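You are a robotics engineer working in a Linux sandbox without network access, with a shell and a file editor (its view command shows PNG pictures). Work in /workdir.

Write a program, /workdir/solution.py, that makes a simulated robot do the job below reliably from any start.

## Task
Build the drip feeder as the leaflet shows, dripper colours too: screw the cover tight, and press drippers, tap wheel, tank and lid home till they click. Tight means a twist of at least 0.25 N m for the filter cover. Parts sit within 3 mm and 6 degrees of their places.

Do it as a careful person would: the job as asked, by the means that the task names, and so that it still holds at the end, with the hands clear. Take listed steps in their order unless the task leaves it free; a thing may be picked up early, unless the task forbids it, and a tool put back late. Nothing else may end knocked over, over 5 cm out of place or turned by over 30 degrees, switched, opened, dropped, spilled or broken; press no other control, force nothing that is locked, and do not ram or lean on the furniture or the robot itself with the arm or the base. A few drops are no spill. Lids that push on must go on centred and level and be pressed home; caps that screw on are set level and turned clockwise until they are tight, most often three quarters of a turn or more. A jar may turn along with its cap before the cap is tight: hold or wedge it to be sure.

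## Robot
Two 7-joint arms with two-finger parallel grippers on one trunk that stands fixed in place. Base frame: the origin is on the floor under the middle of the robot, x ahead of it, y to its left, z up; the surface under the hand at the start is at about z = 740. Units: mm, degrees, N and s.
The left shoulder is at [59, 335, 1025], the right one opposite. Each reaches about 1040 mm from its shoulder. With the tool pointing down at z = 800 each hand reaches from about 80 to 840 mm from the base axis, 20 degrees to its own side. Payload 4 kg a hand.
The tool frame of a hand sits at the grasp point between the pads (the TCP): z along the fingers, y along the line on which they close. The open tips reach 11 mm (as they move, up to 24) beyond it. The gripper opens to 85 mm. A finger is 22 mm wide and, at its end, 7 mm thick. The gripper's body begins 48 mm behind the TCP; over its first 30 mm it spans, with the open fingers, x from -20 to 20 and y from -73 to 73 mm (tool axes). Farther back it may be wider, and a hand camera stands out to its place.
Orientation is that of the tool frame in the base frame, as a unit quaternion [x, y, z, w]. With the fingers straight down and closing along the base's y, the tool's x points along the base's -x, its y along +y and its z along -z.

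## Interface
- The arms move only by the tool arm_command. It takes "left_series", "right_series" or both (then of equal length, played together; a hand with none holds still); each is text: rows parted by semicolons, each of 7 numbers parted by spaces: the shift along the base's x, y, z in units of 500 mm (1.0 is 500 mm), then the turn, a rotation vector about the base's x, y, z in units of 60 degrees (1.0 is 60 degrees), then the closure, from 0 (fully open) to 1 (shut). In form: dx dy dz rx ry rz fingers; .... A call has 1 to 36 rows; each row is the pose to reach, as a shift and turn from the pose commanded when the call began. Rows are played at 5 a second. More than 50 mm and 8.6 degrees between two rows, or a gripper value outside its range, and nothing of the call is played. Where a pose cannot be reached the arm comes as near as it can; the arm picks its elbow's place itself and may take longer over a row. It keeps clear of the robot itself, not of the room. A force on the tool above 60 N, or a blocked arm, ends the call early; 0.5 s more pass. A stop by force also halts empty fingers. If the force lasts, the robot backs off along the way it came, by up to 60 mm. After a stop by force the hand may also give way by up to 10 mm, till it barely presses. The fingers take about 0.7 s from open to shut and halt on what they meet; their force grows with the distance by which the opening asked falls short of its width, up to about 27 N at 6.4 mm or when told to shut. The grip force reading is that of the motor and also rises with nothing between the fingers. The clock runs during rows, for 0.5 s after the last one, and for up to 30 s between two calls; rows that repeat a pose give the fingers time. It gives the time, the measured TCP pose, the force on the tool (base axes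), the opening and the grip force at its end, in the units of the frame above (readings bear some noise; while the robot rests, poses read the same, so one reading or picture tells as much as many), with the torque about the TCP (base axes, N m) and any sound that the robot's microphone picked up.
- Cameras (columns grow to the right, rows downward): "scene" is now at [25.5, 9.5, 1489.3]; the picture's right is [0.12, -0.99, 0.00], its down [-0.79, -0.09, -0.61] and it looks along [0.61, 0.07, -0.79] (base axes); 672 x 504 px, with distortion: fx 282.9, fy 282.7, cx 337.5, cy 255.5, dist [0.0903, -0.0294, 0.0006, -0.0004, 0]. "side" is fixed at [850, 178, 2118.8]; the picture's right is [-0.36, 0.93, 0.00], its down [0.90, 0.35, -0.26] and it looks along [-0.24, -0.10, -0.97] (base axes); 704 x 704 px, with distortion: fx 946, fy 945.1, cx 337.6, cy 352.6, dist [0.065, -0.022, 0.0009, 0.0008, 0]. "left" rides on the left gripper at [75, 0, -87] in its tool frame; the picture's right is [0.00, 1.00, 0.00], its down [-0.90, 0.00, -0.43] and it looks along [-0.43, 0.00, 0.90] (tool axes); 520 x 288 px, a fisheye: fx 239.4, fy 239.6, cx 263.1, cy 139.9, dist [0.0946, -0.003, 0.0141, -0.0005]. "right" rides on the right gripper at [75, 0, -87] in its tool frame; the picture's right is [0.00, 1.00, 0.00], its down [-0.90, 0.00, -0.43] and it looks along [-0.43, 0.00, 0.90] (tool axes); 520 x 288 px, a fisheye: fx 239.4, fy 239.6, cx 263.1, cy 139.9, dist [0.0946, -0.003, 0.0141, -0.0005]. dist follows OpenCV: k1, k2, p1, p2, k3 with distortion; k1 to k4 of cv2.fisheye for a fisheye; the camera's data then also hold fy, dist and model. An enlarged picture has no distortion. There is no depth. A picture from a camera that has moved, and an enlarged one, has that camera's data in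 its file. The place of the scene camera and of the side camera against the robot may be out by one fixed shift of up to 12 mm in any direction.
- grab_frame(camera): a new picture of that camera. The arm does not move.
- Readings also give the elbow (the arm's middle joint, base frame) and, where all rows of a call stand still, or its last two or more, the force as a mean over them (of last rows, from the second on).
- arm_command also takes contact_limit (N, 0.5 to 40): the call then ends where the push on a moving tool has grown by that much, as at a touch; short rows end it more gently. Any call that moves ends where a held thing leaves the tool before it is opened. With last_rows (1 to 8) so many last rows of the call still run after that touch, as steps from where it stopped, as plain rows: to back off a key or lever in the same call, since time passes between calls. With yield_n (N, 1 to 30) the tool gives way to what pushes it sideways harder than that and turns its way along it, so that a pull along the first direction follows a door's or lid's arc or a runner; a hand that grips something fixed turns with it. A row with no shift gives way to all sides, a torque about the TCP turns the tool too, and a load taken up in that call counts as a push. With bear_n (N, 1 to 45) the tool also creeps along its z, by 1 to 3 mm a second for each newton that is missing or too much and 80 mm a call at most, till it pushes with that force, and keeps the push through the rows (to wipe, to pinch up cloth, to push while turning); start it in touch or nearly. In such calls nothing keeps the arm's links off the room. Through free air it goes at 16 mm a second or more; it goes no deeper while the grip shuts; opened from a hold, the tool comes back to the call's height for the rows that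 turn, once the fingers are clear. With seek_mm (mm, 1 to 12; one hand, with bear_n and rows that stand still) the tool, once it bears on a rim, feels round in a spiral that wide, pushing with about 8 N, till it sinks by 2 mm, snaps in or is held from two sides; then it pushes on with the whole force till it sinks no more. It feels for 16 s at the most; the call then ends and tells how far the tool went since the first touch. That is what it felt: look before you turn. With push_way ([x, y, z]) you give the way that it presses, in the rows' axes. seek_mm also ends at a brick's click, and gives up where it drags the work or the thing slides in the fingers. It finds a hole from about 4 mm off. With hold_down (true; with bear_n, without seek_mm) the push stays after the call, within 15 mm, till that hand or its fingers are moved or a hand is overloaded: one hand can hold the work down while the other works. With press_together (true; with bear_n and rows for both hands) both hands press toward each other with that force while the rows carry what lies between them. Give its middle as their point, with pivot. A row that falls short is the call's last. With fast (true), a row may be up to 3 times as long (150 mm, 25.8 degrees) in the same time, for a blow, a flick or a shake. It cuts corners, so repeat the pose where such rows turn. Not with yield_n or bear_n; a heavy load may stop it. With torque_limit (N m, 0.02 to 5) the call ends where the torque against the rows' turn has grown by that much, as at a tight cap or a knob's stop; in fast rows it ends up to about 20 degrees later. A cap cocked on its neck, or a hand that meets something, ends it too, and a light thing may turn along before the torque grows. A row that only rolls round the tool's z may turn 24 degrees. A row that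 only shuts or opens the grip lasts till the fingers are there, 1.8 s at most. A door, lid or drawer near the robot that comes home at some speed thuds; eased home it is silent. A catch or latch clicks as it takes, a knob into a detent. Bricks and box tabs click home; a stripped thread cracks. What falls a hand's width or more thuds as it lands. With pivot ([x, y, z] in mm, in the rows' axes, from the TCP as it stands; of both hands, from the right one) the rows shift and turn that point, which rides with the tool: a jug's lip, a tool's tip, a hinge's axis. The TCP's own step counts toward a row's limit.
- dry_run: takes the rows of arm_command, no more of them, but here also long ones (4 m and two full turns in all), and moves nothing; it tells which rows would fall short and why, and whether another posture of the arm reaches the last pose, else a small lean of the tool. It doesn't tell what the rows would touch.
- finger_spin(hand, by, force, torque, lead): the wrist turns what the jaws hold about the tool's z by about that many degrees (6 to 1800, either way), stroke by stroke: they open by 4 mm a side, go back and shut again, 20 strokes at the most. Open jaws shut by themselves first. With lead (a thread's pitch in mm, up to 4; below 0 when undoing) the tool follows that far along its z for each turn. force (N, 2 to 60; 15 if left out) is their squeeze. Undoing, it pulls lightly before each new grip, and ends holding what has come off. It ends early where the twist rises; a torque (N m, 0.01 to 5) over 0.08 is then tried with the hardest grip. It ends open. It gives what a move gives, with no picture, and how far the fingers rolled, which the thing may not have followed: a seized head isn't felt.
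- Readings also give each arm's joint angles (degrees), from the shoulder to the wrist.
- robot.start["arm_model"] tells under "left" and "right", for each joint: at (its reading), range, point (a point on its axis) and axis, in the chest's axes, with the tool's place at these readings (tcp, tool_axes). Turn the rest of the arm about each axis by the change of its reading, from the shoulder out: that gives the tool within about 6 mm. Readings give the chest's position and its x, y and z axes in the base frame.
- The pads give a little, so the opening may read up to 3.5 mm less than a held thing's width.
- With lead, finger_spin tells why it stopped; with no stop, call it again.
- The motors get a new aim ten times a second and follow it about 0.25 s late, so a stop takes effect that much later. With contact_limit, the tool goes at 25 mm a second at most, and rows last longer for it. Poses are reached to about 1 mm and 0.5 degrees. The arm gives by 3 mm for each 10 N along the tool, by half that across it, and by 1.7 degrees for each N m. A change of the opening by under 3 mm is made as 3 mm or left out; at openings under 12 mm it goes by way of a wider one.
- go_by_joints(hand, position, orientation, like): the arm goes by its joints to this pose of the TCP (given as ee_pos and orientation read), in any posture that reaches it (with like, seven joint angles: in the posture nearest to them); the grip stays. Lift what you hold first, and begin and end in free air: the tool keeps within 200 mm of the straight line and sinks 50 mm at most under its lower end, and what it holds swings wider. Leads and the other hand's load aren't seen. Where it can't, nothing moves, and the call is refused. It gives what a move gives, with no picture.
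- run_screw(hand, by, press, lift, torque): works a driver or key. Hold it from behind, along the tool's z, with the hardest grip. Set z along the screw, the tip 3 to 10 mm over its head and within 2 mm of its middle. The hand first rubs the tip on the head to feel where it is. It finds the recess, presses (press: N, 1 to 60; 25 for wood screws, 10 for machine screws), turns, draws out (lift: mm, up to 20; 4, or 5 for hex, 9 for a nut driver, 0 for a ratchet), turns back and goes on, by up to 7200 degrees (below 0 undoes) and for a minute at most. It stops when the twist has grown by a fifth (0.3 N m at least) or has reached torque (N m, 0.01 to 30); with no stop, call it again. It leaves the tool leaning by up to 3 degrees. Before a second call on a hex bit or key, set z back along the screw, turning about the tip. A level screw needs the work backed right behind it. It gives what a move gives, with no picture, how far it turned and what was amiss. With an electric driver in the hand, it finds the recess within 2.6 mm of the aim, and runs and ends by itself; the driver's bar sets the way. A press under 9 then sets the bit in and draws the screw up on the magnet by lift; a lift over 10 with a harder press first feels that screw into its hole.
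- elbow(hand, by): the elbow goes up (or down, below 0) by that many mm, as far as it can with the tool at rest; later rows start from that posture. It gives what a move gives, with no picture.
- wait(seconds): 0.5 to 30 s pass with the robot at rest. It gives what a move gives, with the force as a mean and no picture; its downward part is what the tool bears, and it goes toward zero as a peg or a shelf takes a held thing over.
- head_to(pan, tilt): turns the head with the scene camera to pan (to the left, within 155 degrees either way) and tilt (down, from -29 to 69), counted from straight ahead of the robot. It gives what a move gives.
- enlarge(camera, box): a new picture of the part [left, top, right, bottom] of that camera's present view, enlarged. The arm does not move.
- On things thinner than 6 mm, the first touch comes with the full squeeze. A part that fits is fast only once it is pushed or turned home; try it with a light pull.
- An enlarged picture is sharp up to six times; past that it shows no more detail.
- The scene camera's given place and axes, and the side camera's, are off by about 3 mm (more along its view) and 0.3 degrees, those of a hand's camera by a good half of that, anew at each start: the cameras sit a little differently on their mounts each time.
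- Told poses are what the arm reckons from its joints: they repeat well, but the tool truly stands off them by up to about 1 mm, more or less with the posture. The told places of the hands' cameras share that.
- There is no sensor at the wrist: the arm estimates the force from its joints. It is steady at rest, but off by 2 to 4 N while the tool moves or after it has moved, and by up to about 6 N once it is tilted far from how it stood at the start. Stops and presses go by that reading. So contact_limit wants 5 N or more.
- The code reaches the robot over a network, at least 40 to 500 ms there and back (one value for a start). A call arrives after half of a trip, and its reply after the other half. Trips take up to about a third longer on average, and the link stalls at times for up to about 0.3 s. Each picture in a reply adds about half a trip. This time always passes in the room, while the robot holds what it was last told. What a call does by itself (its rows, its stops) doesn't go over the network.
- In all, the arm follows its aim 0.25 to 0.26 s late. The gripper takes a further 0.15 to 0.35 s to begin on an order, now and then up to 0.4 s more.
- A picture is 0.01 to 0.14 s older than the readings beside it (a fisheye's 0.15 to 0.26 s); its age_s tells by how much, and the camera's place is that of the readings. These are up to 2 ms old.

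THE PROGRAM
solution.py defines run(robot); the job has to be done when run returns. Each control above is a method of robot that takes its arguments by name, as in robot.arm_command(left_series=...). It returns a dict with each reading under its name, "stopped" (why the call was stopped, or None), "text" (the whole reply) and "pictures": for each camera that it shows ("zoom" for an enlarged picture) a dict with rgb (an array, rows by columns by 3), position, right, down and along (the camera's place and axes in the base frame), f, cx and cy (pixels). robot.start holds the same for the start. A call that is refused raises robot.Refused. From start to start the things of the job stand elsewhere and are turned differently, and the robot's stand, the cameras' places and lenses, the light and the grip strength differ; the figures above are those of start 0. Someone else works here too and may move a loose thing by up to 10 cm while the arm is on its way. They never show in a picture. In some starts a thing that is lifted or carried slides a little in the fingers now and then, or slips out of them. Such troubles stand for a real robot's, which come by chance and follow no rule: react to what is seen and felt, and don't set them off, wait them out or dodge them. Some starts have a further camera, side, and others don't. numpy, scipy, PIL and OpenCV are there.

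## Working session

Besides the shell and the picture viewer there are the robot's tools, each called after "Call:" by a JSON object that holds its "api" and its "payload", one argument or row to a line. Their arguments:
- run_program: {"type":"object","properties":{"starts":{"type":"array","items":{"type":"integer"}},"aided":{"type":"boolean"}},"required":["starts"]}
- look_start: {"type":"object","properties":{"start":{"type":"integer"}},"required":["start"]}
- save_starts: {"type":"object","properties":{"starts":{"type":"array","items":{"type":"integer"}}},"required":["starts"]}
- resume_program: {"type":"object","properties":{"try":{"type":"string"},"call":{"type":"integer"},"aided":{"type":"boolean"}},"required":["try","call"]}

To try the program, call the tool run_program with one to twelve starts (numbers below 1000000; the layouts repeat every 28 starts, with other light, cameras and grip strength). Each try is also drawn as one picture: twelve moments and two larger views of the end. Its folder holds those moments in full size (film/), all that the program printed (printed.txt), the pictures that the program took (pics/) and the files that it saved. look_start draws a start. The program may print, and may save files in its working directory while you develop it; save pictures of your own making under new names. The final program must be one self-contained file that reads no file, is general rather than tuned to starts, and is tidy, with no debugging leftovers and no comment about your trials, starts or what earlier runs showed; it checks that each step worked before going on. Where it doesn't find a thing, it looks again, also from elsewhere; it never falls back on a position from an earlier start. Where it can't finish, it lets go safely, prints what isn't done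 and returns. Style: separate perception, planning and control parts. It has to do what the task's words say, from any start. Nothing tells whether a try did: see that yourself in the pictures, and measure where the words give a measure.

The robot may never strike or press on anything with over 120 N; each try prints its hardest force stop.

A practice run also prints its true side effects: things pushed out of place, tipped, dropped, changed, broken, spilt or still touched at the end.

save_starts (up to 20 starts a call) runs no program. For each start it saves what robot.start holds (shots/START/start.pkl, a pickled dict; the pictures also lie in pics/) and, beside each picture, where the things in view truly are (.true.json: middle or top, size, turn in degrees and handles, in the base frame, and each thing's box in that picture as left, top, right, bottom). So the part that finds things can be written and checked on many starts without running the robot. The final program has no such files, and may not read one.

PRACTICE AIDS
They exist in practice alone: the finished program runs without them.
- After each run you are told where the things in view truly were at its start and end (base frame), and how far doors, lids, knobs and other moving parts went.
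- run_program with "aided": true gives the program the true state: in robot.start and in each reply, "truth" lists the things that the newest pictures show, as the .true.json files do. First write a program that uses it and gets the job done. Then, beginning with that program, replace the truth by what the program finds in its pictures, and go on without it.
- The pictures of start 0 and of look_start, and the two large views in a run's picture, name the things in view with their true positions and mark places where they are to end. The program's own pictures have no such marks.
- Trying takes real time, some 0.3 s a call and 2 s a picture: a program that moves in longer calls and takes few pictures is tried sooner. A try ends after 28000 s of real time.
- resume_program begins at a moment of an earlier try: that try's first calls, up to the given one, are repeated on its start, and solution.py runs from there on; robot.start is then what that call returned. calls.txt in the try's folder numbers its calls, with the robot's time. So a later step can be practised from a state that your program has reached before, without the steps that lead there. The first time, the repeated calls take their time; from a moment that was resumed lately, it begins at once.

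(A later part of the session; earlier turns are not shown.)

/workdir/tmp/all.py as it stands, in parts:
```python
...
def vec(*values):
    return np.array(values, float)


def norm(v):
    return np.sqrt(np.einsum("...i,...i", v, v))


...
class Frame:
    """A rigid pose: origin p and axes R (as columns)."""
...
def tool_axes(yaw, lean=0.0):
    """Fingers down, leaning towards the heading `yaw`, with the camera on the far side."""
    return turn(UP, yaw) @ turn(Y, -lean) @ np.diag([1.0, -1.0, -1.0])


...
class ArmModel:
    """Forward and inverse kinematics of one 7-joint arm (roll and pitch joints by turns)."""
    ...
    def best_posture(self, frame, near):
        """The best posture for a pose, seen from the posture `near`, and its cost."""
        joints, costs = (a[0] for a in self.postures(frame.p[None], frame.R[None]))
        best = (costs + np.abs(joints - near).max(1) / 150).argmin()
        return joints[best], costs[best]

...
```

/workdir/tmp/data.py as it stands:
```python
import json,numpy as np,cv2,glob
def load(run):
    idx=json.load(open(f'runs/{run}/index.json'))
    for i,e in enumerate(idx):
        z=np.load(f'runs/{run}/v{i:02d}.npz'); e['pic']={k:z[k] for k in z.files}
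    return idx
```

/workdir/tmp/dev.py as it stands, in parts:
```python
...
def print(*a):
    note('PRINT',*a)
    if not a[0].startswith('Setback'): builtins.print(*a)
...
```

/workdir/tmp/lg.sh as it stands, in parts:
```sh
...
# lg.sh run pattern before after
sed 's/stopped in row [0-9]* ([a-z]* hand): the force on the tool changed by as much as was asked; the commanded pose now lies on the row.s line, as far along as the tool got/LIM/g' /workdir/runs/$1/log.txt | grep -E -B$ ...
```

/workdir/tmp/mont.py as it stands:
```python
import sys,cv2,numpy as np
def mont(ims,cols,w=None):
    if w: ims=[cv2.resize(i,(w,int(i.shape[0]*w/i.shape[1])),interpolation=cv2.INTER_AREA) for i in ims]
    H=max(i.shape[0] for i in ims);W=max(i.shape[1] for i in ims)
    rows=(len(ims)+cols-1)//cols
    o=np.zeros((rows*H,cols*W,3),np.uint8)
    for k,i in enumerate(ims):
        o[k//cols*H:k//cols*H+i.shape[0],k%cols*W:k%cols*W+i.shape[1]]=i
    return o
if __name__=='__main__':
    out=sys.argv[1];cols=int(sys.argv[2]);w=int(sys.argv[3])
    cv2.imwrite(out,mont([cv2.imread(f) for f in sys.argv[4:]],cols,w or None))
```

```bash
cd /workdir && for s in 5 6 11 15 17; do echo "--- $s"; grep -E '^==|no clear way' runs/018_start$s/log.txt | grep -B1 'no clear way' | grep '^==' | cut -c1-200; done; echo; grep -h '^== .* left' runs/018_start*/log.txt | awk '{print}' | python3 -c "
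import sys,re,numpy as np
for l in sys.stdin:
    g=lambda k:np.array(re.search(r' '+k+r' \[([^\]]*)\]',l)[1].split(),float)
    at,z=g('at'),g('z')
    if at[1]<-150: print(l[:40],at,z,(at-306*z).round())
"; cat > tmp/t40.py <<'E'
from lib import *
S=pickle.load(open('/workdir/shots/0/start.pkl','rb'))
chest=Frame(vec(*S['chest position']),np.array(S['chest axes']).T)
m=ArmModel(S['arm_model']['right'],chest)
sys.stdout.write(f"{m.shoulder} {m.upper} {m.fore} {m.hand} {m.limits.tolist()}\n")
for yaw in (0,90,180,270):
    f=Frame(vec(637,60,950),tool_axes(yaw)); sys.stdout.write(f"{yaw} {m.best_posture(f,m.at)} {norm(f.p-m.hand*f.R[:,2]-m.shoulder)}\n")
E
python3 tmp/t40.py
```

```text
--- 5
== red dripper fit left c5.5 at [ 461.1 -468.   749.7] ax [-0.6 -0.  -0.8] mid [ 0.  -0.  23.8] open 36.5 z [ 0.8 -0.3 -0.6] gz [-0.2 -0.5 -0.8] 0.9s
--- 6
== red dripper fit left c4.4 at [ 450.3 -404.8  750.3] ax [ 0.7  0.  -0.7] mid [-3.5  0.  23.8] open 36.5 z [ 0.7 -0.2 -0.7] gz [-0.2 -0.7 -0.7] 1.1s
== red dripper fit left c4.8 at [ 446.3 -405.2  750.1] ax [-0.6  0.  -0.8] mid [ 0.   0.  23.8] open 36.5 z [ 0.8 -0.2 -0.6] gz [-0.3 -0.5 -0.8] 1.3s
--- 11
== green dripper fit left c4.6 at [ 438.1 -390.6  749.9] ax [ 0.7 -0.  -0.7] mid [-3.5 -0.  23.8] open 36.5 z [ 0.7 -0.1 -0.7] gz [-0.2 -0.7 -0.7] 0.8s
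== green dripper fit left c5.0 at [ 436.6 -387.8  750.1] ax [-0.6  0.  -0.8] mid [ 0.   0.  23.8] open 36.5 z [ 0.8 -0.2 -0.6] gz [-0.1 -0.6 -0.8] 0.8s
--- 15
== red dripper fit left c4.5 at [ 393.5 -268.2  749.9] ax [ 0.7  0.  -0.7] mid [-3.5 -0.  23.8] open 36.5 z [ 0.6  0.3 -0.7] gz [-0.2 -0.7 -0.7] 0.9s
--- 17
== green dripper fit left c4.1 at [ 449.8 -344.9  750.1] ax [ 0.7 -0.  -0.7] mid [-3.5  0.  23.8] open 36.5 z [ 0.7 -0.  -0.7] gz [-0.2 -0.7 -0.7] 1.1s
== green dripper fit left c5.0 at [ 448.8 -345.   750.1] ax [-0.6  0.  -0.8] mid [ 0.  -0.  23.8] open 36.5 z [ 0.8 -0.  -0.6] gz [-0.1 -0.6 -0.8] 1.2s

== blue dripper fit left c4.5 at [ 450.  [ 450.  -402.7  750. ] [ 0.7 -0.2 -0.7] [ 236. -342.  964.]
== red dripper fit left c4.4 at [ 415.7  [ 415.7 -175.9  750.1] [ 0.7  0.  -0.7] [ 202. -176.  964.]
== red dripper fit left c5.3 at [ 432.8  [ 432.8 -215.7  750.2] [ 0.2  0.2 -1. ] [ 372. -277. 1056.]
== blue dripper fit left c4.1 at [ 405.2 [ 405.2 -481.2  750.8] [ 0.5 -0.5 -0.7] [ 252. -328.  965.]
== green dripper fit left c4.6 at [ 438. [ 438.1 -390.6  749.9] [ 0.7 -0.1 -0.7] [ 224. -360.  964.]
== green dripper fit left c5.0 at [ 436. [ 436.6 -387.8  750.1] [ 0.8 -0.2 -0.6] [ 192. -327.  934.]
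== green dripper fit left c6.1 at [ 436. [ 436.6 -387.9  750.1] [ 0.2 -0.2 -1. ] [ 375. -327. 1056.]
== green dripper fit left c4.2 at [ 406. [ 406.8 -194.5  750.1] [-0.  -0.2 -1. ] [ 407. -133. 1056.]
== red dripper fit left c4.5 at [ 393.5  [ 393.5 -268.2  749.9] [ 0.6  0.3 -0.7] [ 210. -360.  964.]
== red dripper fit left c5.3 at [ 390.8  [ 390.8 -268.1  750.1] [ 0.2  0.1 -1. ] [ 330. -299. 1056.]
== green dripper fit left c4.1 at [ 449. [ 449.8 -344.9  750.1] [ 0.7 -0.  -0.7] [ 236. -345.  964.]
== green dripper fit left c5.0 at [ 448. [ 448.8 -345.   750.1] [ 0.8 -0.  -0.6] [ 204. -345.  934.]
== green dripper fit left c5.9 at [ 448. [ 448.8 -345.   750.1] [ 0.2 -0.2 -1. ] [ 388. -284. 1056.]
== red dripper SHIFT left c3.9 at [ 538. [ 538.1 -169.   760.2] [ 0.  0. -1.] [ 538. -169. 1066.]
== green dripper fit left c4.8 at [ 487. [ 487.6 -384.3  750.1] [-0.  -0.5 -0.8] [ 488. -231.  995.]
== green dripper SHIFT left c3.8 at [ 53 [ 537.7 -196.   760.1] [ 0.  0. -1.] [ 538. -196. 1066.]
== green dripper SHIFT left c3.8 at [ 53 [ 533.8 -275.   760.1] [ 0.3 -0.2 -0.9] [ 442. -214. 1036.]
== red dripper fit left c5.0 at [ 451.1  [ 451.1 -449.7  750.1] [-0.1 -0.7 -0.7] [ 482. -236.  964.]
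== red dripper fit left c5.5 at [ 461.1  [ 461.1 -468.   749.7] [ 0.8 -0.3 -0.6] [ 216. -376.  933.]
== red dripper fit left c4.4 at [ 450.3  [ 450.3 -404.8  750.3] [ 0.7 -0.2 -0.7] [ 236. -344.  964.]
== red dripper fit left c4.8 at [ 446.3  [ 446.3 -405.2  750.1] [ 0.8 -0.2 -0.6] [ 202. -344.  934.]
== blue dripper fit left c4.4 at [ 547.9 [ 547.9 -154.7  760.2] [-0.  -0.4 -0.9] [ 548.  -32. 1036.]
[  60.03 -330.08 1024.9 ] 420.75466250932095 314.3191898925952 309.50017195057035 [[-175.0, 175.0], [-126.0, 126.0], [-175.0, 175.0], [2.0, 145.0], [-175.0, 175.0], [-117.0, 117.0], [-175.0, 175.0]]
0 (array([ 34.26,  70.35,  10.06,   2.47,  -9.92, 107.22, -33.79]), np.float64(inf)) 734.9072046722886
90 (array([ 34.26,  70.35,  10.06,   2.47,  -9.93, 107.22,  56.21]), np.float64(inf)) 734.9072046722886
180 (array([ 34.26,  70.35,  10.06,   2.47,  -9.92, 107.23, 146.21]), np.float64(inf)) 734.9072046722886
270 (array([  34.26,   70.35,   10.06,    2.47,   -9.92,  107.23, -123.79]), np.float64(inf)) 734.9072046722886
```

View /workdir/runs/018_start11/film.png

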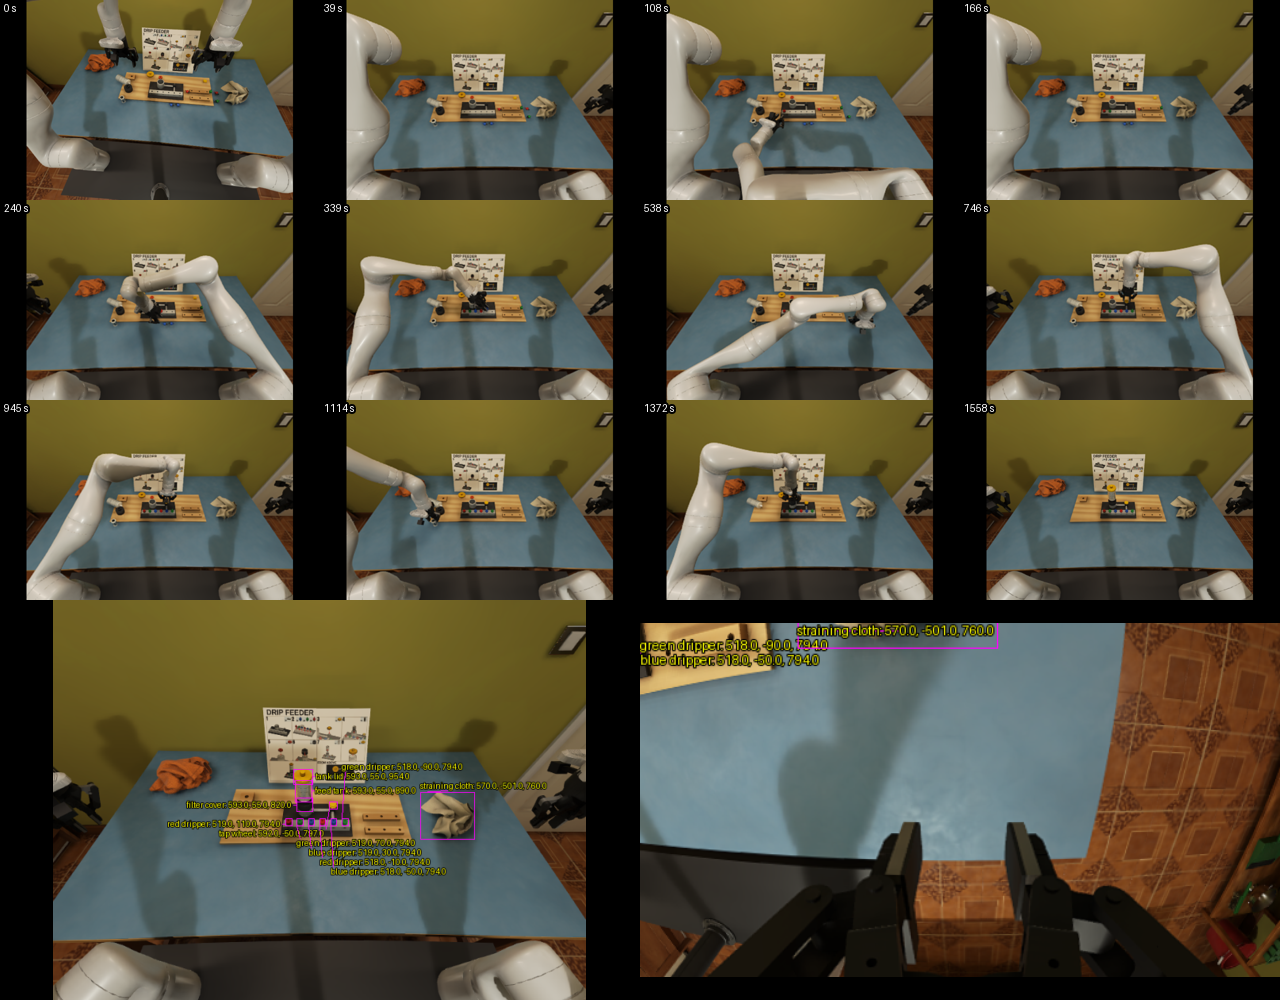

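```bash
cd /workdir && sed -n '/== tap wheel/,/== filter screen/p' runs/018_start11/log.txt | sed 's/stopped in row [0-9]* ([a-z]* hand): the force on the tool changed by as much as was asked; the commanded pose now lies on the row.s line, as far along as the tool got/LIM/g' | grep -v 'mate' | cut -c1-215 | head -120
```

```text
== tap wheel fit right c0.6 at [ 672.9 -286.8  757. ] ax [-0.  0. -1.] mid [ 0.  -0.  17.8] open 48.0 z [-0.  0. -1.] gz [ 0.  0. -1.] 0.5s
  #318 t596 l 30 p [380.7 559.9 999. ] F [1.6 3.  0.2] Tz -0.09 o 26.4 g 0.1
  #320 t601 r 16 p [ 673.  -286.7  844.8] F [-2.   2.  -1.8] Tz 0.06 o 48.4 g 0.2
 d50 again tap wheel moved [ 3.4 -3.5 -0.8] ax [-0.0, 0.0, 1.0] s 0.7 err [ 1.3 -1.4 -0.8] tilt 0/0
  #322 t604 r 2 p [ 677.  -290.5  846.2] F [-1.1 -1.3 -1.1] Tz -0.06 o 48.4 g 0.1
  #323 t605 r 3 p [ 675.1 -289.9  805.3] F [-0.4  0.4  2.5] Tz 0.04 o 48.4 g 0.1
  #324 t608 r 7 contact_limit=8 p [ 676.9 -290.7  776. ] F [-2.7  0.4  0.7] Tz 0.09 o 48.4 g 0.0
  #325 t610 r 3 p [ 676.8 -290.7  776.3] F [-1.9  0.4  0.1] Tz 0.07 o 31.6 g 26.8
  #326 t612 r 5 p [ 676.9 -290.6  826.5] F [-1.1  0.5 -2.4] Tz 0.02 o 31.6 g 26.7
  #328 t616 r 19 p [599.5 -70.8 868.2] F [-2.9 -0.6 -0.2] Tz 0.04 o 0.0 g 21.6 STOP stopped in row 15 (right hand): the held thing left the tool; the commanded pose is now the measured one stopped in row 15 (right h
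PRINT Setback: the right arm was stopped in row 15 (right hand): the held thing left the tool; the commanded pose is now the measured one.
  #329 t618 r wait seconds=1 p [599.5 -70.7 868.3] F [-2.1 -0.3 -0.5] Tz 0.0 o 0.0 g 22.0
  #331 t622 r 16 p [ 379.9 -560.   999.5] F [-1.   2.8 -0.1] Tz -0.02 o 0.0 g 21.4
 d51 survey 6/6 9s [89, 73, 81, 53, 70, 73]
== tap wheel fit right c1.7 at [ 557.2 -125.4  766. ] ax [ 0.7  0.  -0.7] mid [-0.2 -0.  17.7] open 48.0 z [-0.2  0.6 -0.7] gz [ 0.6 -0.4 -0.7] 0.7s
  #341 t641 r 14 p [ 578.4 -179.5  831.9] F [-1.  -0.7 -1.7] Tz 0.0 o 47.6 g 0.1
 d52 again tap wheel moved [ 6.  -3.6 -3.8] ax [0.04, 0.61, -0.79] s 0.5 err [ 1.3 -2.  -0.7] tilt 138/142
== tap wheel SHIFT left c7.2 at [ 563.3 -129.   762.3] ax [-0.8 -0.1  0.5] mid [-4.   0.  18.5] open 48.26 z [ 0.  -0.3 -0.9] gz [ 0.   0.6 -0.8] 56.9s
  #344 t676 r 14 p [ 379.7 -560.  1000.4] F [-1.8  1.6 -2.4] Tz 0.06 o 47.6 g 0.1
  WAYPOINTS
  #346 t684 l 36 p [ 626.4 -145.   951.6] F [0.9 2.4 0.4] Tz -0.2 o 48.4 g 0.0
  #348 t687 l 6 p [ 561.4 -103.2  847.3] F [ 0.5  2.  -1.3] Tz 0.09 o 48.4 g 0.0
 d53 again tap wheel moved [-2.4  2.5  1. ] ax [0.02, -0.71, 0.71] s 0.64 err [-1.2  0.5  0.3] tilt 138/45
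  #350 t691 l 5 p [ 560.4 -130.1  851.5] F [ 0.2  1.7 -0.2] Tz -0.01 o 48.4 g 0.1
  #351 t692 l 3 p [ 561.  -131.1  811. ] F [1.6 2.3 1.2] Tz 0.02 o 48.4 g 0.0
  #352 t694 l 7 contact_limit=8 p [ 561.1 -130.2  783.2] F [ 0.9  1.  -0.5] Tz -0.05 o 48.4 g 0.1
  #353 t697 l 3 p [ 561.4 -130.2  783.5] F [0.6 1.9 2.2] Tz -0.07 o 30.8 g 26.9
  #354 t699 l 5 p [ 561.4 -130.1  832.7] F [1.5 2.6 0.2] Tz -0.29 o 30.8 g 25.9
  #356 t704 l 22 p [392.9  21.3 789.4] F [-0.6  3.  -0.2] Tz 0.16 o 30.8 g 26.6
  #357 t706 l 6 contact_limit=6 p [394.2  21.5 767.7] F [ 0.8  1.7 -0.1] Tz -0.01 o 30.8 g 26.2
  #358 t708 l 3 p [394.2  21.5 767.8] F [ 0.8  1.8 -0.1] Tz -0.02 o 47.2 g 0.2
  #359 t711 l 7 p [412.7  53.  815.9] F [0.6 1.  0.9] Tz -0.19 o 47.2 g 0.1
 d54 again tap wheel moved [-0.2 -0.1 -2.4] ax [0.0, 0.0, 1.0] s 0.61 err [-0.8  0.9 -0.2] tilt 180/0
== tap wheel fit right c0.8 at [389.2  13.9 746.8] ax [-0.  0. -1.] mid [ 0.   0.  17.8] open 48.0 z [-0. -0. -1.] gz [ 0.  0. -1.] 0.8s
  #362 t717 l 16 p [ 379.5  559.9 1000.6] F [1.5 0.7 0.3] Tz 0.04 o 47.2 g 0.0
  #364 t723 r 22 p [388.8 -24.4 845.4] F [-1.6 -1.7 -1.6] Tz -0.04 o 47.6 g 0.0
  #366 t725 r 4 p [389.3  13.3 834.4] F [-1.3  0.4 -0.5] Tz 0.03 o 47.6 g 0.0
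 d55 again tap wheel moved [ 2.8  0.8 -0.6] ax [-0.0, -0.0, 1.0] s 0.53 err [ 2.   1.8 -0.9] tilt 180/0
  #368 t728 r 2 p [392.3  14.7 836.3] F [-2.8 -0.7 -0.8] Tz 0.01 o 47.6 g 0.0
  #369 t729 r 3 p [391.1  14.9 795.8] F [-2.6 -1.2  0.3] Tz -0.04 o 47.6 g 0.0
  #370 t732 r 7 contact_limit=8 p [392.2  15.  765.9] F [ 0.4 -0.3  0.8] Tz 0.02 o 47.6 g 0.0
  #371 t734 r 3 p [392.2  15.  766. ] F [ 0.4 -0.4  0.9] Tz 0.01 o 32.0 g 26.9
  #372 t735 r 5 p [392.9  15.  815.4] F [-0.4  0.1 -2.3] Tz -0.08 o 32.0 g 26.9
  #374 t741 r 21 p [591.7 -49.6 847.5] F [-1.5 -0.6  2.2] Tz 0.0 o 32.0 g 26.4
 d56 held slid [-0.8  0.1  1.4] swung [-1.6  2.2 -0. ] s 0.39 err [ 1.6 -0.6 -1.8] tilt 179/3
  #378 t746 r 3 p [595.3 -51.1 833.5] F [-1.7  0.9 -0.7] Tz 0.0 o 32.0 g 26.4
 d59 held slid [0.  0.3 0.6] swung [-0.  -0.1  0. ] s 0.36 err [ 1.5 -0.5 -2.3] tilt 178/0
  #382 t750 r 2 p [595.4 -51.2 833.3] F [-1.8  0.8 -0.9] Tz 0.0 o 32.0 g 26.8
  #383 t752 r 11 contact_limit=6 p [595.5 -50.7 825.8] F [-1.6  1.4 -0.7] Tz 0.0 o 32.0 g 26.7 STOP LIM LIM
  #384 t769 r 8 bear_n=12 push_way=[0, 0, -1] seek_mm=4 p [594.9 -49.5 825.5] F [-2.9 -2.7  5.7] Tz 0.01 o 32.0 g 27.1 the right tool went since the first touch: [-0.2, 1.5, -0.1]
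 inserted False [-0.4  1.5  9. ]
  #385 t771 r 4 p [595.1 -50.9 843.5] F [-1.   1.6 -1.7] Tz -0.05 o 32.0 g 26.8
 d62 held slid [-0.2 -0.   0.1] swung [-0.   1.1 -0. ] s 0.38 err [ 1.  -0.3 -2.4] tilt 179/1
  #389 t776 r 3 p [594.9 -51.2 833.3] F [-1.1  0.4 -0.9] Tz 0.07 o 32.0 g 26.6
 d65 held slid [ 0.6 -0.3 -1. ] swung [ 0.7 -0.3 -0. ] s 0.37 err [ 1.3 -0.5 -2.6] tilt 178/1
  #393 t780 r 2 p [595.2 -51.3 832.3] F [-0.2 -0.1 -1.1] Tz -0.04 o 32.0 g 27.1
  #394 t782 r 11 contact_limit=6 p [596.  -50.3 825.6] F [-1.3  1.2  0.5] Tz 0.15 o 32.0 g 26.7 STOP LIM LIM
  #395 t800 r 8 bear_n=12 push_way=[0, 0, -1] seek_mm=4 p [596.2 -49.3 825.4] F [-4.3 -1.6  7.6] Tz 0.05 o 32.0 g 26.3 the right tool went since the first touch: [0.1, 1.0, -0.1]
 inserted False [1.1 1.5 9.9]
  #396 t801 r 4 p [594.6 -50.9 842.5] F [ 0.6 -0.4 -2.1] Tz -0.06 o 32.0 g 26.6
 d68 held slid [-0.3 -0.2  0.2] swung [-0.   0.5 -0. ] s 0.37 err [ 1.6 -0.2 -2.5] tilt 178/0
  #400 t806 r 3 p [595.2 -51.4 832.4] F [-0.3 -1.3  0. ] Tz 0.05 o 32.0 g 27.0
 d71 held slid [-0.1  0.   0. ] swung [ 0.3 -0.1 -0. ] s 0.36 err [ 1.1 -0.5 -2.7] tilt 178/1
  #404 t810 r 2 p [596.1 -50.8 833.5] F [-1.4  0.   0.5] Tz 0.01 o 32.0 g 26.6
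  #405 t812 r 11 contact_limit=6 p [596.3 -50.4 825.7] F [-0.9  0.6  1.5] Tz -0.04 o 32.0 g 26.5 STOP LIM LIM
  #406 t830 r 8 bear_n=12 push_way=[0, 0, -1] seek_mm=4 p [596.5 -49.  825.3] F [ 0.4 -2.2  7.6] Tz 0.02 o 32.0 g 26.9 the right tool went since the first touch: [0.2, 1.3, 0.0]
 inserted False [0.7 2.2 9.4]
  #407 t832 r 4 p [594.  -51.4 842.1] F [-0.8  0.2 -0.4] Tz -0.08 o 32.0 g 26.8
PRINT Setback: the tap wheel does not go home.
  #408 t833 r wait seconds=1 p [594.1 -51.4 842.3] F [-0.7  0.2 -0.4] Tz -0.09 o 32.0 g 26.3
 d74 held slid [-0.2  0.4  0.1] swung [-0.4  0.5  0. ] s 0.37 err [ 1.4 -0.  -2.9] tilt 178/1
  #411 t840 r 20 p [405.8 -43.5 792.2] F [-1.  -0.6  1.6] Tz 0.02 o 32.0 g 27.2
  #412 t843 r 6 contact_limit=6 p [405.1 -43.5 771.8] F [-1.1 -0.9  0.6] Tz -0.05 o 32.0 g 26.5
  #413 t844 r 3 p [404.9 -43.7 771.5] F [-2.3  0.2  1.4] Tz 0.02 o 48.0 g 0.1
  #414 t847 r 6 p [404.8 -43.7 830.8] F [-0.6  0.2 -3.5] Tz -0.09 o 48.0 g 0.0
 d75 again tap wheel moved [-2.   4.1 -4.3] ax [-0.0, -0.0, 1.0] s 0.51 err [ 1.8  1.1 -0.8] tilt 180/0
  #417 t852 r 16 p [ 380.  -560.2  999.8] F [0.1 0.8 0.1] Tz 0.05 o 48.0 g 0.2
 d76 survey 6/6 11s [90, 53, 81, 55, 70, 72]
== tap wheel fit left c0.8 at [399.4 -43.  747. ] ax [-0.  0. -1.] mid [ 0.  -0.  17.8] open 48.0 z [ 0.  0. -1.] gz [ 0.  0. -1.] 0.7s
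  #427 t874 l 17 p [399.1 -43.3 834.3] F [-0.3  1.2  0.3] Tz 0.04 o 47.2 g 0.0
 d77 again tap wheel moved [ 0.6  0.9 -0.2] ax [-0.0, 0.0, 1.0] s 0.57 err [-1.1 -0.1 -0.2] tilt 180/0
  #429 t877 l 2 p [399.9 -41.9 834.5] F [-1.   1.3  0.8] Tz -0.02 o 47.2 g 0.0
  #430 t878 l 3 p [399.7 -42.2 794.1] F [0.3 1.1 2.4] Tz 0.06 o 47.2 g 0.0
  #431 t880 l 7 contact_limit=8 p [399.8 -41.6 765.3] F [1.1 1.7 0.8] Tz 0.17 o 47.2 g 0.0
  #432 t882 l 3 p [399.9 -41.7 765.6] F [1.1 1.7 0.9] Tz 0.18 o 30.8 g 27.0
  #433 t884 l 5 p [400.3 -41.7 814.9] F [0.5 1.4 0.3] Tz -0.2 o 30.8 g 26.4
  #435 t889 l 20 p [593.7 -50.8 845.2] F [0.5 1.2 0.7] Tz 0.21 o 30.8 g 26.7
 d78 held slid [-0.8 -0.2  0.9] swung [0.2 2.1 0. ] s 0.7 err [-0.2 -0.1 -1.6] tilt 179/1
  #439 t893 l 3 p [590.4 -49.3 831.8] F [ 1.4  1.8 -0.9] Tz 0.12 o 30.8 g 27.1
 d81 held slid [ 0.1 -0.3 -0.4] swung [-0.3 -0.1  0. ] s 0.67 err [-0.2  0.  -1.6] tilt 178/0
  #443 t897 l 2 p [590.4 -49.5 832.1] F [ 1.5  1.8 -0.9] Tz 0.12 o 30.8 g 26.9
  #444 t899 l 11 contact_limit=6 p [591.5 -50.  825.5] F [0.2 2.  2.1] Tz -0.05 o 30.8 g 26.6 STOP LIM LIM
  #445 t916 l 8 bear_n=12 push_way=[0, 0, -1] seek_mm=4 p [590.7 -49.8 825.1] F [1.2 1.8 6.8] Tz 0.04 o 30.8 g 27.0 the left tool went since the first touch: [-0.7, 0.2, -0.1]
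 inserted False [-0.2 -0.4  9.8]
  #446 t918 l 4 p [589.2 -49.2 840.8] F [1.  0.  0.5] Tz -0.16 o 30.8 g 27.0
 d84 held slid [0.2 0.5 0.1] swung [ 0.3  0.4 -0. ] s 0.7 err [-0.6 -0.3 -0.7] tilt 178/1
  #450 t922 l 3 p [591.3 -49.6 832.5] F [1.7 0.5 0.3] Tz 0.08 o 30.8 g 26.7
 d87 held slid [ 0.2 -0.2 -0.1] swung [ 0.6 -0.2 -0. ] s 0.67 err [-0.5  0.1 -0.9] tilt 178/1
  #454 t925 l 2 p [590.8 -50.  831.4] F [0.5 0.7 1. ] Tz 0.11 o 30.8 g 26.6
  #455 t928 l 10 contact_limit=6 p [591.4 -50.  825.3] F [2.2 0.8 0.7] Tz 0.08 o 30.8 g 26.8 STOP LIM LIM
  #456 t945 l 8 bear_n=12 push_way=[0, 0, -1] seek_mm=4 p [591.9 -50.5 825. ] F [4.8 1.9 7.1] Tz 0.01 o 30.8 g 26.8 the left tool went since the first touch: [0.4, -0.2, 0.0]
 inserted False [ 0.8 -0.4  9.7]
  #457 t947 l 4 p [587.6 -50.6 842.3] F [1.6 1.9 0.8] Tz -0.17 o 30.8 g 27.1
 d90 held slid [-0.1  0.1  0.4] swung [-0.9  0.3  0. ] s 0.72 err [-0.3 -0.5 -1.6] tilt 178/2
  #461 t950 l 3 p [591.3 -49.7 832. ] F [0.5 2.5 0.7] Tz 0.04 o 30.8 g 27.1
 d93 held slid [-0.4 -0.3 -0.5] swung [ 0.4 -0.5 -0. ] s 0.7 err [-0.1 -0.4 -1.4] tilt 178/1
  #465 t954 l 2 p [590.6 -49.6 832.2] F [0.7 2.3 0.5] Tz 0.05 o 30.8 g 27.4
  #466 t956 l 11 contact_limit=6 p [590.7 -49.9 825.6] F [-0.1  1.7  0.6] Tz 0.07 o 30.8 g 26.7 STOP LIM LIM
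  #467 t974 l 8 bear_n=12 push_way=[0, 0, -1] seek_mm=4 p [590.1 -50.2 825. ] F [ 3.  -0.2  7.6] Tz 0.09 o 30.8 g 26.1 the left tool went since the first touch: [-1.1, 0.1, -0.1]
 inserted False [-0.7 -0.7  9.5]
  #468 t975 l 4 p [589.6 -48.9 841.9] F [1.3 0.6 0. ] Tz -0.15 o 30.8 g 26.9
PRINT Setback: the tap wheel does not go home.
  #469 t977 r wait seconds=1 p [ 380.1 -560.   999.9] F [ 0.3 -1.   1.2] Tz 0.03 o 48.0 g 0.0
 d96 held slid [ 0.3  0.2 -0.2] swung [-0.3  1.   0. ] s 0.69 err [-0.4  0.1 -0.8] tilt 178/1
  #472 t983 l 20 p [404.2  30.2 790.3] F [0.4 1.4 0.3] Tz 0.11 o 30.8 g 26.7
  #473 t985 l 6 contact_limit=6 p [404.6  30.7 768.5] F [0.8 1.8 0.5] Tz -0.02 o 30.8 g 26.6
  #474 t987 l 3 p [404.6  30.7 768.5] F [0.8 1.8 0.5] Tz -0.02 o 47.2 g 0.1
  #475 t989 l 7 p [404.3  30.  828.3] F [ 2.9  2.1 -0.5] Tz -0.12 o 47.2 g 0.0
 d97 again tap wheel moved [-0.6  0.3 -2.6] ax [0.0, -0.0, 1.0] s 0.56 err [-1.3 -0.2 -0.4] tilt 180/0
  #478 t995 l 17 p [ 379.9  560.2 1000.4] F [ 0.6  1.3 -0.4] Tz 0.05 o 47.2 g 0.1
```

```bash
cd /workdir && R=runs/018_start11; python3 tmp/mont.py tmp/m.png 4 400 $R/d050.jpg $R/d052.jpg $R/d053.jpg $R/d054.jpg $R/d055.jpg $R/d056.jpg $R/d077.jpg $R/d078.jpg; sed -n 1,330p src/b_models.py
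```

```text
# ----------------------------------------------------------------------------------------
# Models: solids, the kit's parts, the fixtures and the gripper
# ----------------------------------------------------------------------------------------

TABLE_Z, BOARD_Z = 740.0, 750.0


def box_distance(excess):
    return norm(np.maximum(excess, 0)) + np.minimum(excess.max(-1), 0)


def slab_crossing(starts, ways, half):
    """After how many of their `ways` lines enter and leave the range from -half to half."""
    ways = np.where(np.abs(ways) < 1e-9, 1e-9, ways)
    return -starts / ways - half / np.abs(ways), -starts / ways + half / np.abs(ways)


class Cylinder:
    def __init__(self, centre, axis, half, radius):
        self.centre, self.axis, self.half, self.radius = centre, axis, half, radius
        self.extent = half * np.abs(axis) + radius * np.sqrt(np.maximum(1 - axis ** 2, 0))

    def distance(self, points):
        offset = points - self.centre
        height = offset @ self.axis
        radius = np.sqrt(np.maximum((offset ** 2).sum(-1) - height ** 2, 0))
        return box_distance(np.stack([radius - self.radius, np.abs(height) - self.half], -1))

    def crossing(self, points, ways, skin):
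        """How far along their ways lines from these points enter and leave it, under its skin."""
        across = np.array(basis(self.axis)).T
        offset, drift = (points - self.centre) @ across, ways @ across
        room = (self.radius - skin) ** 2 - norm(offset) ** 2 + (offset * unit(drift)).sum(-1) ** 2
        side = slab_crossing((offset * unit(drift)).sum(-1), norm(drift), np.sign(room) * np.sqrt(np.abs(room)))
        ends = slab_crossing((points - self.centre) @ self.axis, ways @ self.axis, self.half - skin)
        return np.maximum(side[0], ends[0]), np.minimum(side[1], ends[1])

    def corners(self):
        return np.vstack([circle(self.centre + h * self.axis, self.axis, self.radius, 16)[0]
                          for h in (-self.half, self.half)])


class Box:
    SIGNS = np.array(list(itertools.product((-1, 1), repeat=3)))

    def __init__(self, frame, low, high):
        self.half = (vec(*high) - low) / 2
        self.centre, self.R = frame.to_world(self.half + low), frame.R
        self.extent = np.abs(self.R) @ self.half

    def distance(self, points):
        return box_distance(np.abs((points - self.centre) @ self.R) - self.half)

    def crossing(self, points, ways, skin):
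        enter, leave = slab_crossing((points - self.centre) @ self.R, ways @ self.R, self.half - skin)
        return enter.max(-1), leave.min(-1)

    def corners(self):
        return self.centre + (self.SIGNS * self.half) @ self.R.T

    def edges(self, spacing):
        corners = self.corners()
        return [segment(corners[a], corners[b], spacing) for a, b in itertools.combinations(range(8), 2)
                if a ^ b in (1, 2, 4)]


class Heap:
    """Crumpled cloth, known by the signed distance to its outline on a grid over the table."""
    HEIGHT = 70.0

    def __init__(self, origin, cell, outline_distance):
        self.origin, self.cell, self.outline_distance = origin, cell, outline_distance
        covered = origin + cell * np.argwhere(outline_distance < 8)
        self.extent = vec(*np.ptp(covered, axis=0), self.HEIGHT) / 2
        self.centre = vec(*covered.min(0), TABLE_Z) + self.extent

    def distance(self, points):
        cells = (points[:, :2] - self.origin).T / self.cell
        outside = ndimage.map_coordinates(self.outline_distance, cells, order=1, mode="nearest")
        return np.maximum(outside, 0.7 * (points[:, 2] - TABLE_Z - np.clip(8 - outside, 0, self.HEIGHT)))


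@dataclass(frozen=True, eq=False)
class Shape:
    """A turned part. Heights count from its middle, towards the end that is up when built in."""
    name: str
    sections: tuple   # (from, to, radius at from, radius at to, paint); paint None is the part's colour
    bores: tuple      # (from, to, radius)
    rings: tuple      # (height, radius) of the circles that show as edges
    bevels: tuple = ()  # (height, radius) of the circles that show only against the background
    peg: float = 0.0  # how much of it is in a hole when it stands upright
    lobes: int = 0    # how many lobes its widest section has

    @property
    def half(self):
        return self.sections[-1][1]

    @property
    def radius(self):
        return max(max(section[2:4]) for section in self.sections)

    @property
    def size(self):
        """No point of it lies farther from its middle."""
        return np.hypot(self.half, self.radius)

    @property
    def long(self):
        return self.half > self.radius

    def width_at(self, height):
        return 2 * max(max(r0, r1) for low, high, r0, r1, _ in self.sections if low <= height <= high)


DRIPPER = Shape("dripper",
                ((-19.5, -18.3, 2.9, 4, "black"), (-18.3, -7.7, 4, 4, "black"), (-7.7, -7.1, 9.65, 10.25, None),
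                 (-7.1, 7.2, 10.25, 10.25, None), (7.2, 7.8, 10.25, 9.65, None), (7.8, 13.8, 2.4, 2.4, None),
                 (13.8, 19.5, 3.25, 2, None)),
                (), ((-19.6, 2.85), (-7.7, 9.65), (7.8, 9.65), (19.4, 2)),
                bevels=((-7.1, 10.25), (7.2, 10.25)), peg=11.8)
WHEEL = Shape("tap wheel",
              ((-7, -3.2, 11.3, 11.3, None), (-3.2, 3.7, 16, 16, None), (3.7, 7, 12, 11.3, None)),
              ((-7, 3, 4),), ((-7, 4), (-6.8, 11.3), (-3.2, 15.95), (3.7, 15.95), (6.8, 11.3)), lobes=8)
SCREEN = Shape("filter screen",
               ((-26, -18, 15, 15, None), (-18, 18, 13.5, 13.5, None), (18, 26, 15, 15, None)),
               ((-26, 26, 11),), ((-25.9, 14.9), (-26, 11), (-18, 14.9), (18, 14.9), (25.9, 14.9), (26, 11)))
SEAL = Shape("orange seal",
             ((-6.5, -5, 9.4, 10.2, None), (-5, -1.4, 10.2, 10.2, None), (-1.4, 5.7, 16, 16, None),
              (5.7, 6.5, 16, 15.3, None)),
             ((-6.5, 6.5, 5),), ((-6.5, 5), (-6.4, 9.4), (-1.3, 15.9), (6.5, 15.3), (6.5, 5)), bevels=((5.7, 16),))
COVER = Shape("filter cover",
              ((-24.5, 8, 29.35, 29.35, None), (8, 10.7, 28.8, 28.8, None), (10.7, 24.5, 13, 13, None)),
              ((-24.5, 8, 26.5), (10, 24.5, 8)), ((-24.4, 29.25), (10.55, 28.65), (24.3, 12.7), (24.6, 9)))
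TANK = Shape("feed tank",
             ((-59.5, -47.5, 6.9, 6.9, None), (-47.5, -40.5, 10, 27, None), (-40.5, 59.5, 27, 27, None)),
             ((-38, 59.5, 25),),
             ((-59.4, 5.5), (-47.5, 6.9), (-40.4, 27), (-37, 27), (59.5, 27), (59.5, 25),
              *((mark + side, 27) for mark in (-14.9, 6.2, 27.3, 48.4) for side in (-0.5, 0.5))), peg=12)
LID = Shape("tank lid",
            ((-13, -1, 30, 30, None), (-1, 13, 8.8, 8.8, None)),
            ((-13, -4, 27.5),), ((-13.1, 29.95), (-1, 29.75), (-0.9, 8.9), (12.8, 8.45)))

COLOURS = {WHEEL: "yellow", SCREEN: "grey", SEAL: "orange", COVER: "black", TANK: "grey", LID: "yellow"}
DRIPPER_COLOURS = ("red", "green", "blue")
SEARCH_ORDER = (DRIPPER, LID, WHEEL, SEAL, COVER, TANK, SCREEN)   # the plainest to tell come first


@dataclass(frozen=True)
class Fitting:
    """Where a kind of part may be gripped and how it goes in."""
    bands: tuple           # (from, to, cost) of the stretches of its side that the pads may take
    places: tuple          # of its middle when it is home, in the feeder's frame
    entry: float           # how far above its place it would come to rest on its mate's rim
    clicks: bool = False   # it is pressed home till it clicks
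    thread: float = 0.0    # how far it is screwed down
    soft: bool = False     # it has to be held lightly to stay round


FITTINGS = {   # in the leaflet's order
    DRIPPER: Fitting(((-7.7, 7.8, 0),), tuple((-40, 100 - 40 * i, 43.7) for i in range(6)), 11.8, clicks=True),
    WHEEL: Fitting(((-3.2, 3.7, 0),), ((35, -60, 47),), 10, clicks=True),
    SCREEN: Fitting(((18, 26, 0),), ((35, 45, 42),), 44),
    SEAL: Fitting(((-1.4, 6.5, 0),), ((35, 45, 69.4),), 5.1, soft=True),
    COVER: Fitting(((-10, 8, 0), (10.7, 24.5, 1)), ((35, 45, 70),), 14.5, thread=9.3),
    TANK: Fitting(((-25, 5, 0.3), (-5, 25, 0), (15, 45, 0.3)), ((35, 45, 141),), 13, clicks=True),
    LID: Fitting(((-1, 13, 0), (-13, -1, 1)), ((35, 45, 204),), 9.5, clicks=True),
}


@dataclass(eq=False)
class Part:
    shape: Shape
    colour: str
    centre: np.ndarray
    axis: np.ndarray
    spoke: np.ndarray = field(default_factory=lambda: heading(10))   # towards one of its lobes
    score: float = 0.0
    squash: np.ndarray = field(default_factory=lambda: np.zeros(3))  # the share of its width that it gives

    @property
    def kind(self):
        return self.shape, self.colour

    @property
    def name(self):
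        return f"{self.colour} dripper" if self.shape is DRIPPER else self.shape.name

    def at(self, height):
        return self.centre + height * self.axis

    def moved(self, motion):
        return replace(self, centre=motion.to_world(self.centre), axis=motion.R @ self.axis,
                       spoke=motion.R @ self.spoke, squash=motion.R @ self.squash)

    def solids(self):
        return [Cylinder(self.at((low + high) / 2), self.axis, (high - low) / 2, max(r0, r1))
                for low, high, r0, r1, _ in self.shape.sections]

    def contains(self, points, skin):
        """Which points lie deeper than `skin` in the material."""
        height = (points - self.centre) @ self.axis
        radius = norm(points - self.at(height[..., None]))
        inside = np.zeros(height.shape, bool)
        for low, high, r0, r1, _ in self.shape.sections:
            wall = r0 + (r1 - r0) * (height - low) / (high - low)
            inside |= (height > low + skin / 4) & (height < high - skin / 4) & (radius < wall - skin)
        for low, high, r in self.shape.bores:
            inside &= ~((height > low - skin) & (height < high + skin) & (radius < r + skin))
        return inside

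    def hulls(self):
        """For each section, points whose convex hull it is."""
        ring = circle(0, self.axis, 1, 24)[0]
        return [np.vstack([self.at(low) + r0 * ring, self.at(high) + r1 * ring])
                for low, high, r0, r1, _ in self.shape.sections]

    def footing(self):
        """Points of its skin that it may rest on; upright, its peg is taken to be in a hole."""
        points = np.vstack(self.hulls())
        sunk = self.shape.peg if self.axis[2] > 0.97 else 0
        return points[(points - self.centre) @ self.axis > sunk - self.shape.half - 0.1]

    def patches(self, eye):
        """Convex patches and their paints, in the order in which to paint them."""
        level = (eye - self.centre) @ self.axis
        patches = [(abs(level - (low + high) / 2), hull, paint or self.colour)
                   for hull, (low, high, _, _, paint) in zip(self.hulls(), self.shape.sections)]
        patches = [patch[1:] for patch in sorted(patches, key=lambda patch: -patch[0])]
        end = np.sign(level) * self.shape.half
        return patches + [(circle(self.at(end), self.axis, r, 16)[0], "hollow")
                          for low, high, r in self.shape.bores if end in (low, high) and abs(level) > abs(end)]

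    def outline(self, eye):
        """Samples of the edges and limbs that the part itself does not hide."""
        shape = self.shape
        spacing = shape.radius / 8
        curves = [circle(self.at(h), self.axis, r, max(int(7 * r / spacing), 8)) for h, r in shape.bevels + shape.rings]
        soft = sum(len(points) for points, _ in curves[:len(shape.bevels)])
        for low, high, r0, r1, _ in shape.sections:
            if high - low > 3:
                curves += limbs(self.at(low), self.at(high), (r0, r1), eye, spacing)
        points, stretches = join(curves)
        sight = unit(eye - points)[:, None]
        shown = ~self.contains(points[:, None] + np.geomspace(0.7, 2 * shape.size, 28)[:, None] * sight, 0.2).any(1)
        shown[:soft] &= ~self.contains((points[:, None] + vec(-1.5, -0.5, 0.5)[:, None] * sight)[:soft], 0.04).any(1)
        points, stretches = points[shown], stretches[shown]
        return self.deformed(points), 10 * (self.deformed(points + stretches / 10) - self.deformed(points))

    def deformed(self, points):
        """Points of the turned shape, moved in to the hollows between its lobes and by its squash."""
        radial = points - self.at(((points - self.centre) @ self.axis)[:, None])
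        across = cross(self.axis, self.spoke)
        angle = np.arctan2(radial @ across, radial @ cross(across, self.axis))
        depth = np.clip(1 - 1.35 * np.cos(self.shape.lobes * angle), 0, 2) * (norm(radial) > self.shape.radius - 1)
        return points - depth[:, None] * unit(radial) - np.outer(radial @ unit(self.squash), self.squash)

    def spins(self):
        """The part as it is and, if it has lobes, turned by shares of a lobe."""
        turns = np.arange(3) * 120 / self.shape.lobes if self.shape.lobes else [0.0]
        return [replace(self, spoke=turn(self.axis, degrees) @ self.spoke) for degrees in turns]


def solids_of(parts):
    return [solid for part in parts for solid in part.solids()]


@dataclass
class Fixture:
    """A thing that stands upright and stays where it is."""
    frame: Frame
    score: float = 0.0

    @property
    def centre(self):
        return self.frame.p

    def moved(self, motion):
        return replace(self, frame=motion @ self.frame)

    def box(self, corners):
        return Box(self.frame, *corners)


class Board(Fixture):
    """The plywood board with its two dripper racks and the tank's stand; z = 0 on its top."""
    colour = "wood"
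    SLAB = ((-130, -340, -10), (130, 340, 0))
    BLOCKS = (((-99, -314, 0), (-71, -176, 16)), ((-39, -314, 0), (-11, -176, 16)),
              ((44, 254, 0), (96, 306, 20)))
    HOLES = [((x, y, 16), 4.5) for x in (-85, -25) for y in (-190, -245, -300)] + [((70, 280, 20), 7)]

    def solids(self):
        return [self.box(corners) for corners in (self.SLAB, *self.BLOCKS)]

    def patches(self, eye):
        return [(self.box(self.SLAB).corners(), "wood")]

    def outline(self, eye):
        holes = [circle(self.frame.to_world(centre), UP, radius, 8) for centre, radius in self.HOLES]
        return unhidden(*join(holes + [edge for box in self.solids() for edge in box.edges(12)]), eye, self.solids())


class Feeder(Fixture):
    """The feeder's base; z = 0 under the middle of its plate, the row of holes towards -x."""
    colour = "black"
    PLATE = ((-75, -130, 0), (75, 130, 8.3))
    MANIFOLD = ((-55, -120, 8), (-25, 120, 36))
    HOLES = [(-40, 100 - 40 * i, 36) for i in range(6)]
    RODS = (   # (from, to, radius, paint): two pipes, the tap's post, its spindle and the filter bowl
        ((35, -48, 18), (35, 19, 18), 6, "white"), ((-25, -60, 18), (23, -60, 18), 6, "white"),
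        ((35, -60, 8), (35, -60, 40), 12, "black"), ((35, -60, 40), (35, -60, 50), 4, "hollow"),
        ((35, 45, 8), (35, 45, 60), 26.1, "hollow"))
    RIMS = (((35, -60, 40), 12), ((35, -60, 50), 3), ((35, 45, 60), 26.1), ((35, 45, 60), 21.9))

    def solids(self):
        rods = [(*self.frame.to_world([start, end]), radius) for start, end, radius, _ in self.RODS]
        return [self.box(self.PLATE), *(Cylinder((a + b) / 2, unit(b - a), norm(b - a) / 2, radius) for a, b, radius in rods),
                self.box(self.MANIFOLD)]

    def patches(self, eye):
        paints = "black", *(rod[3] for rod in self.RODS), "white"
        return [(solid.corners(), paint) for solid, paint in zip(self.solids(), paints)]

    def outline(self, eye):
        rounds = [(hole, 4.45) for hole in self.HOLES] + list(self.RIMS)
        curves = [circle(self.frame.to_world(centre), UP, radius, int(12 + radius)) for centre, radius in rounds]
        for start, end, radius, _ in self.RODS:
            curves += limbs(*self.frame.to_world([start, end]), (radius, radius), eye, 5)
```

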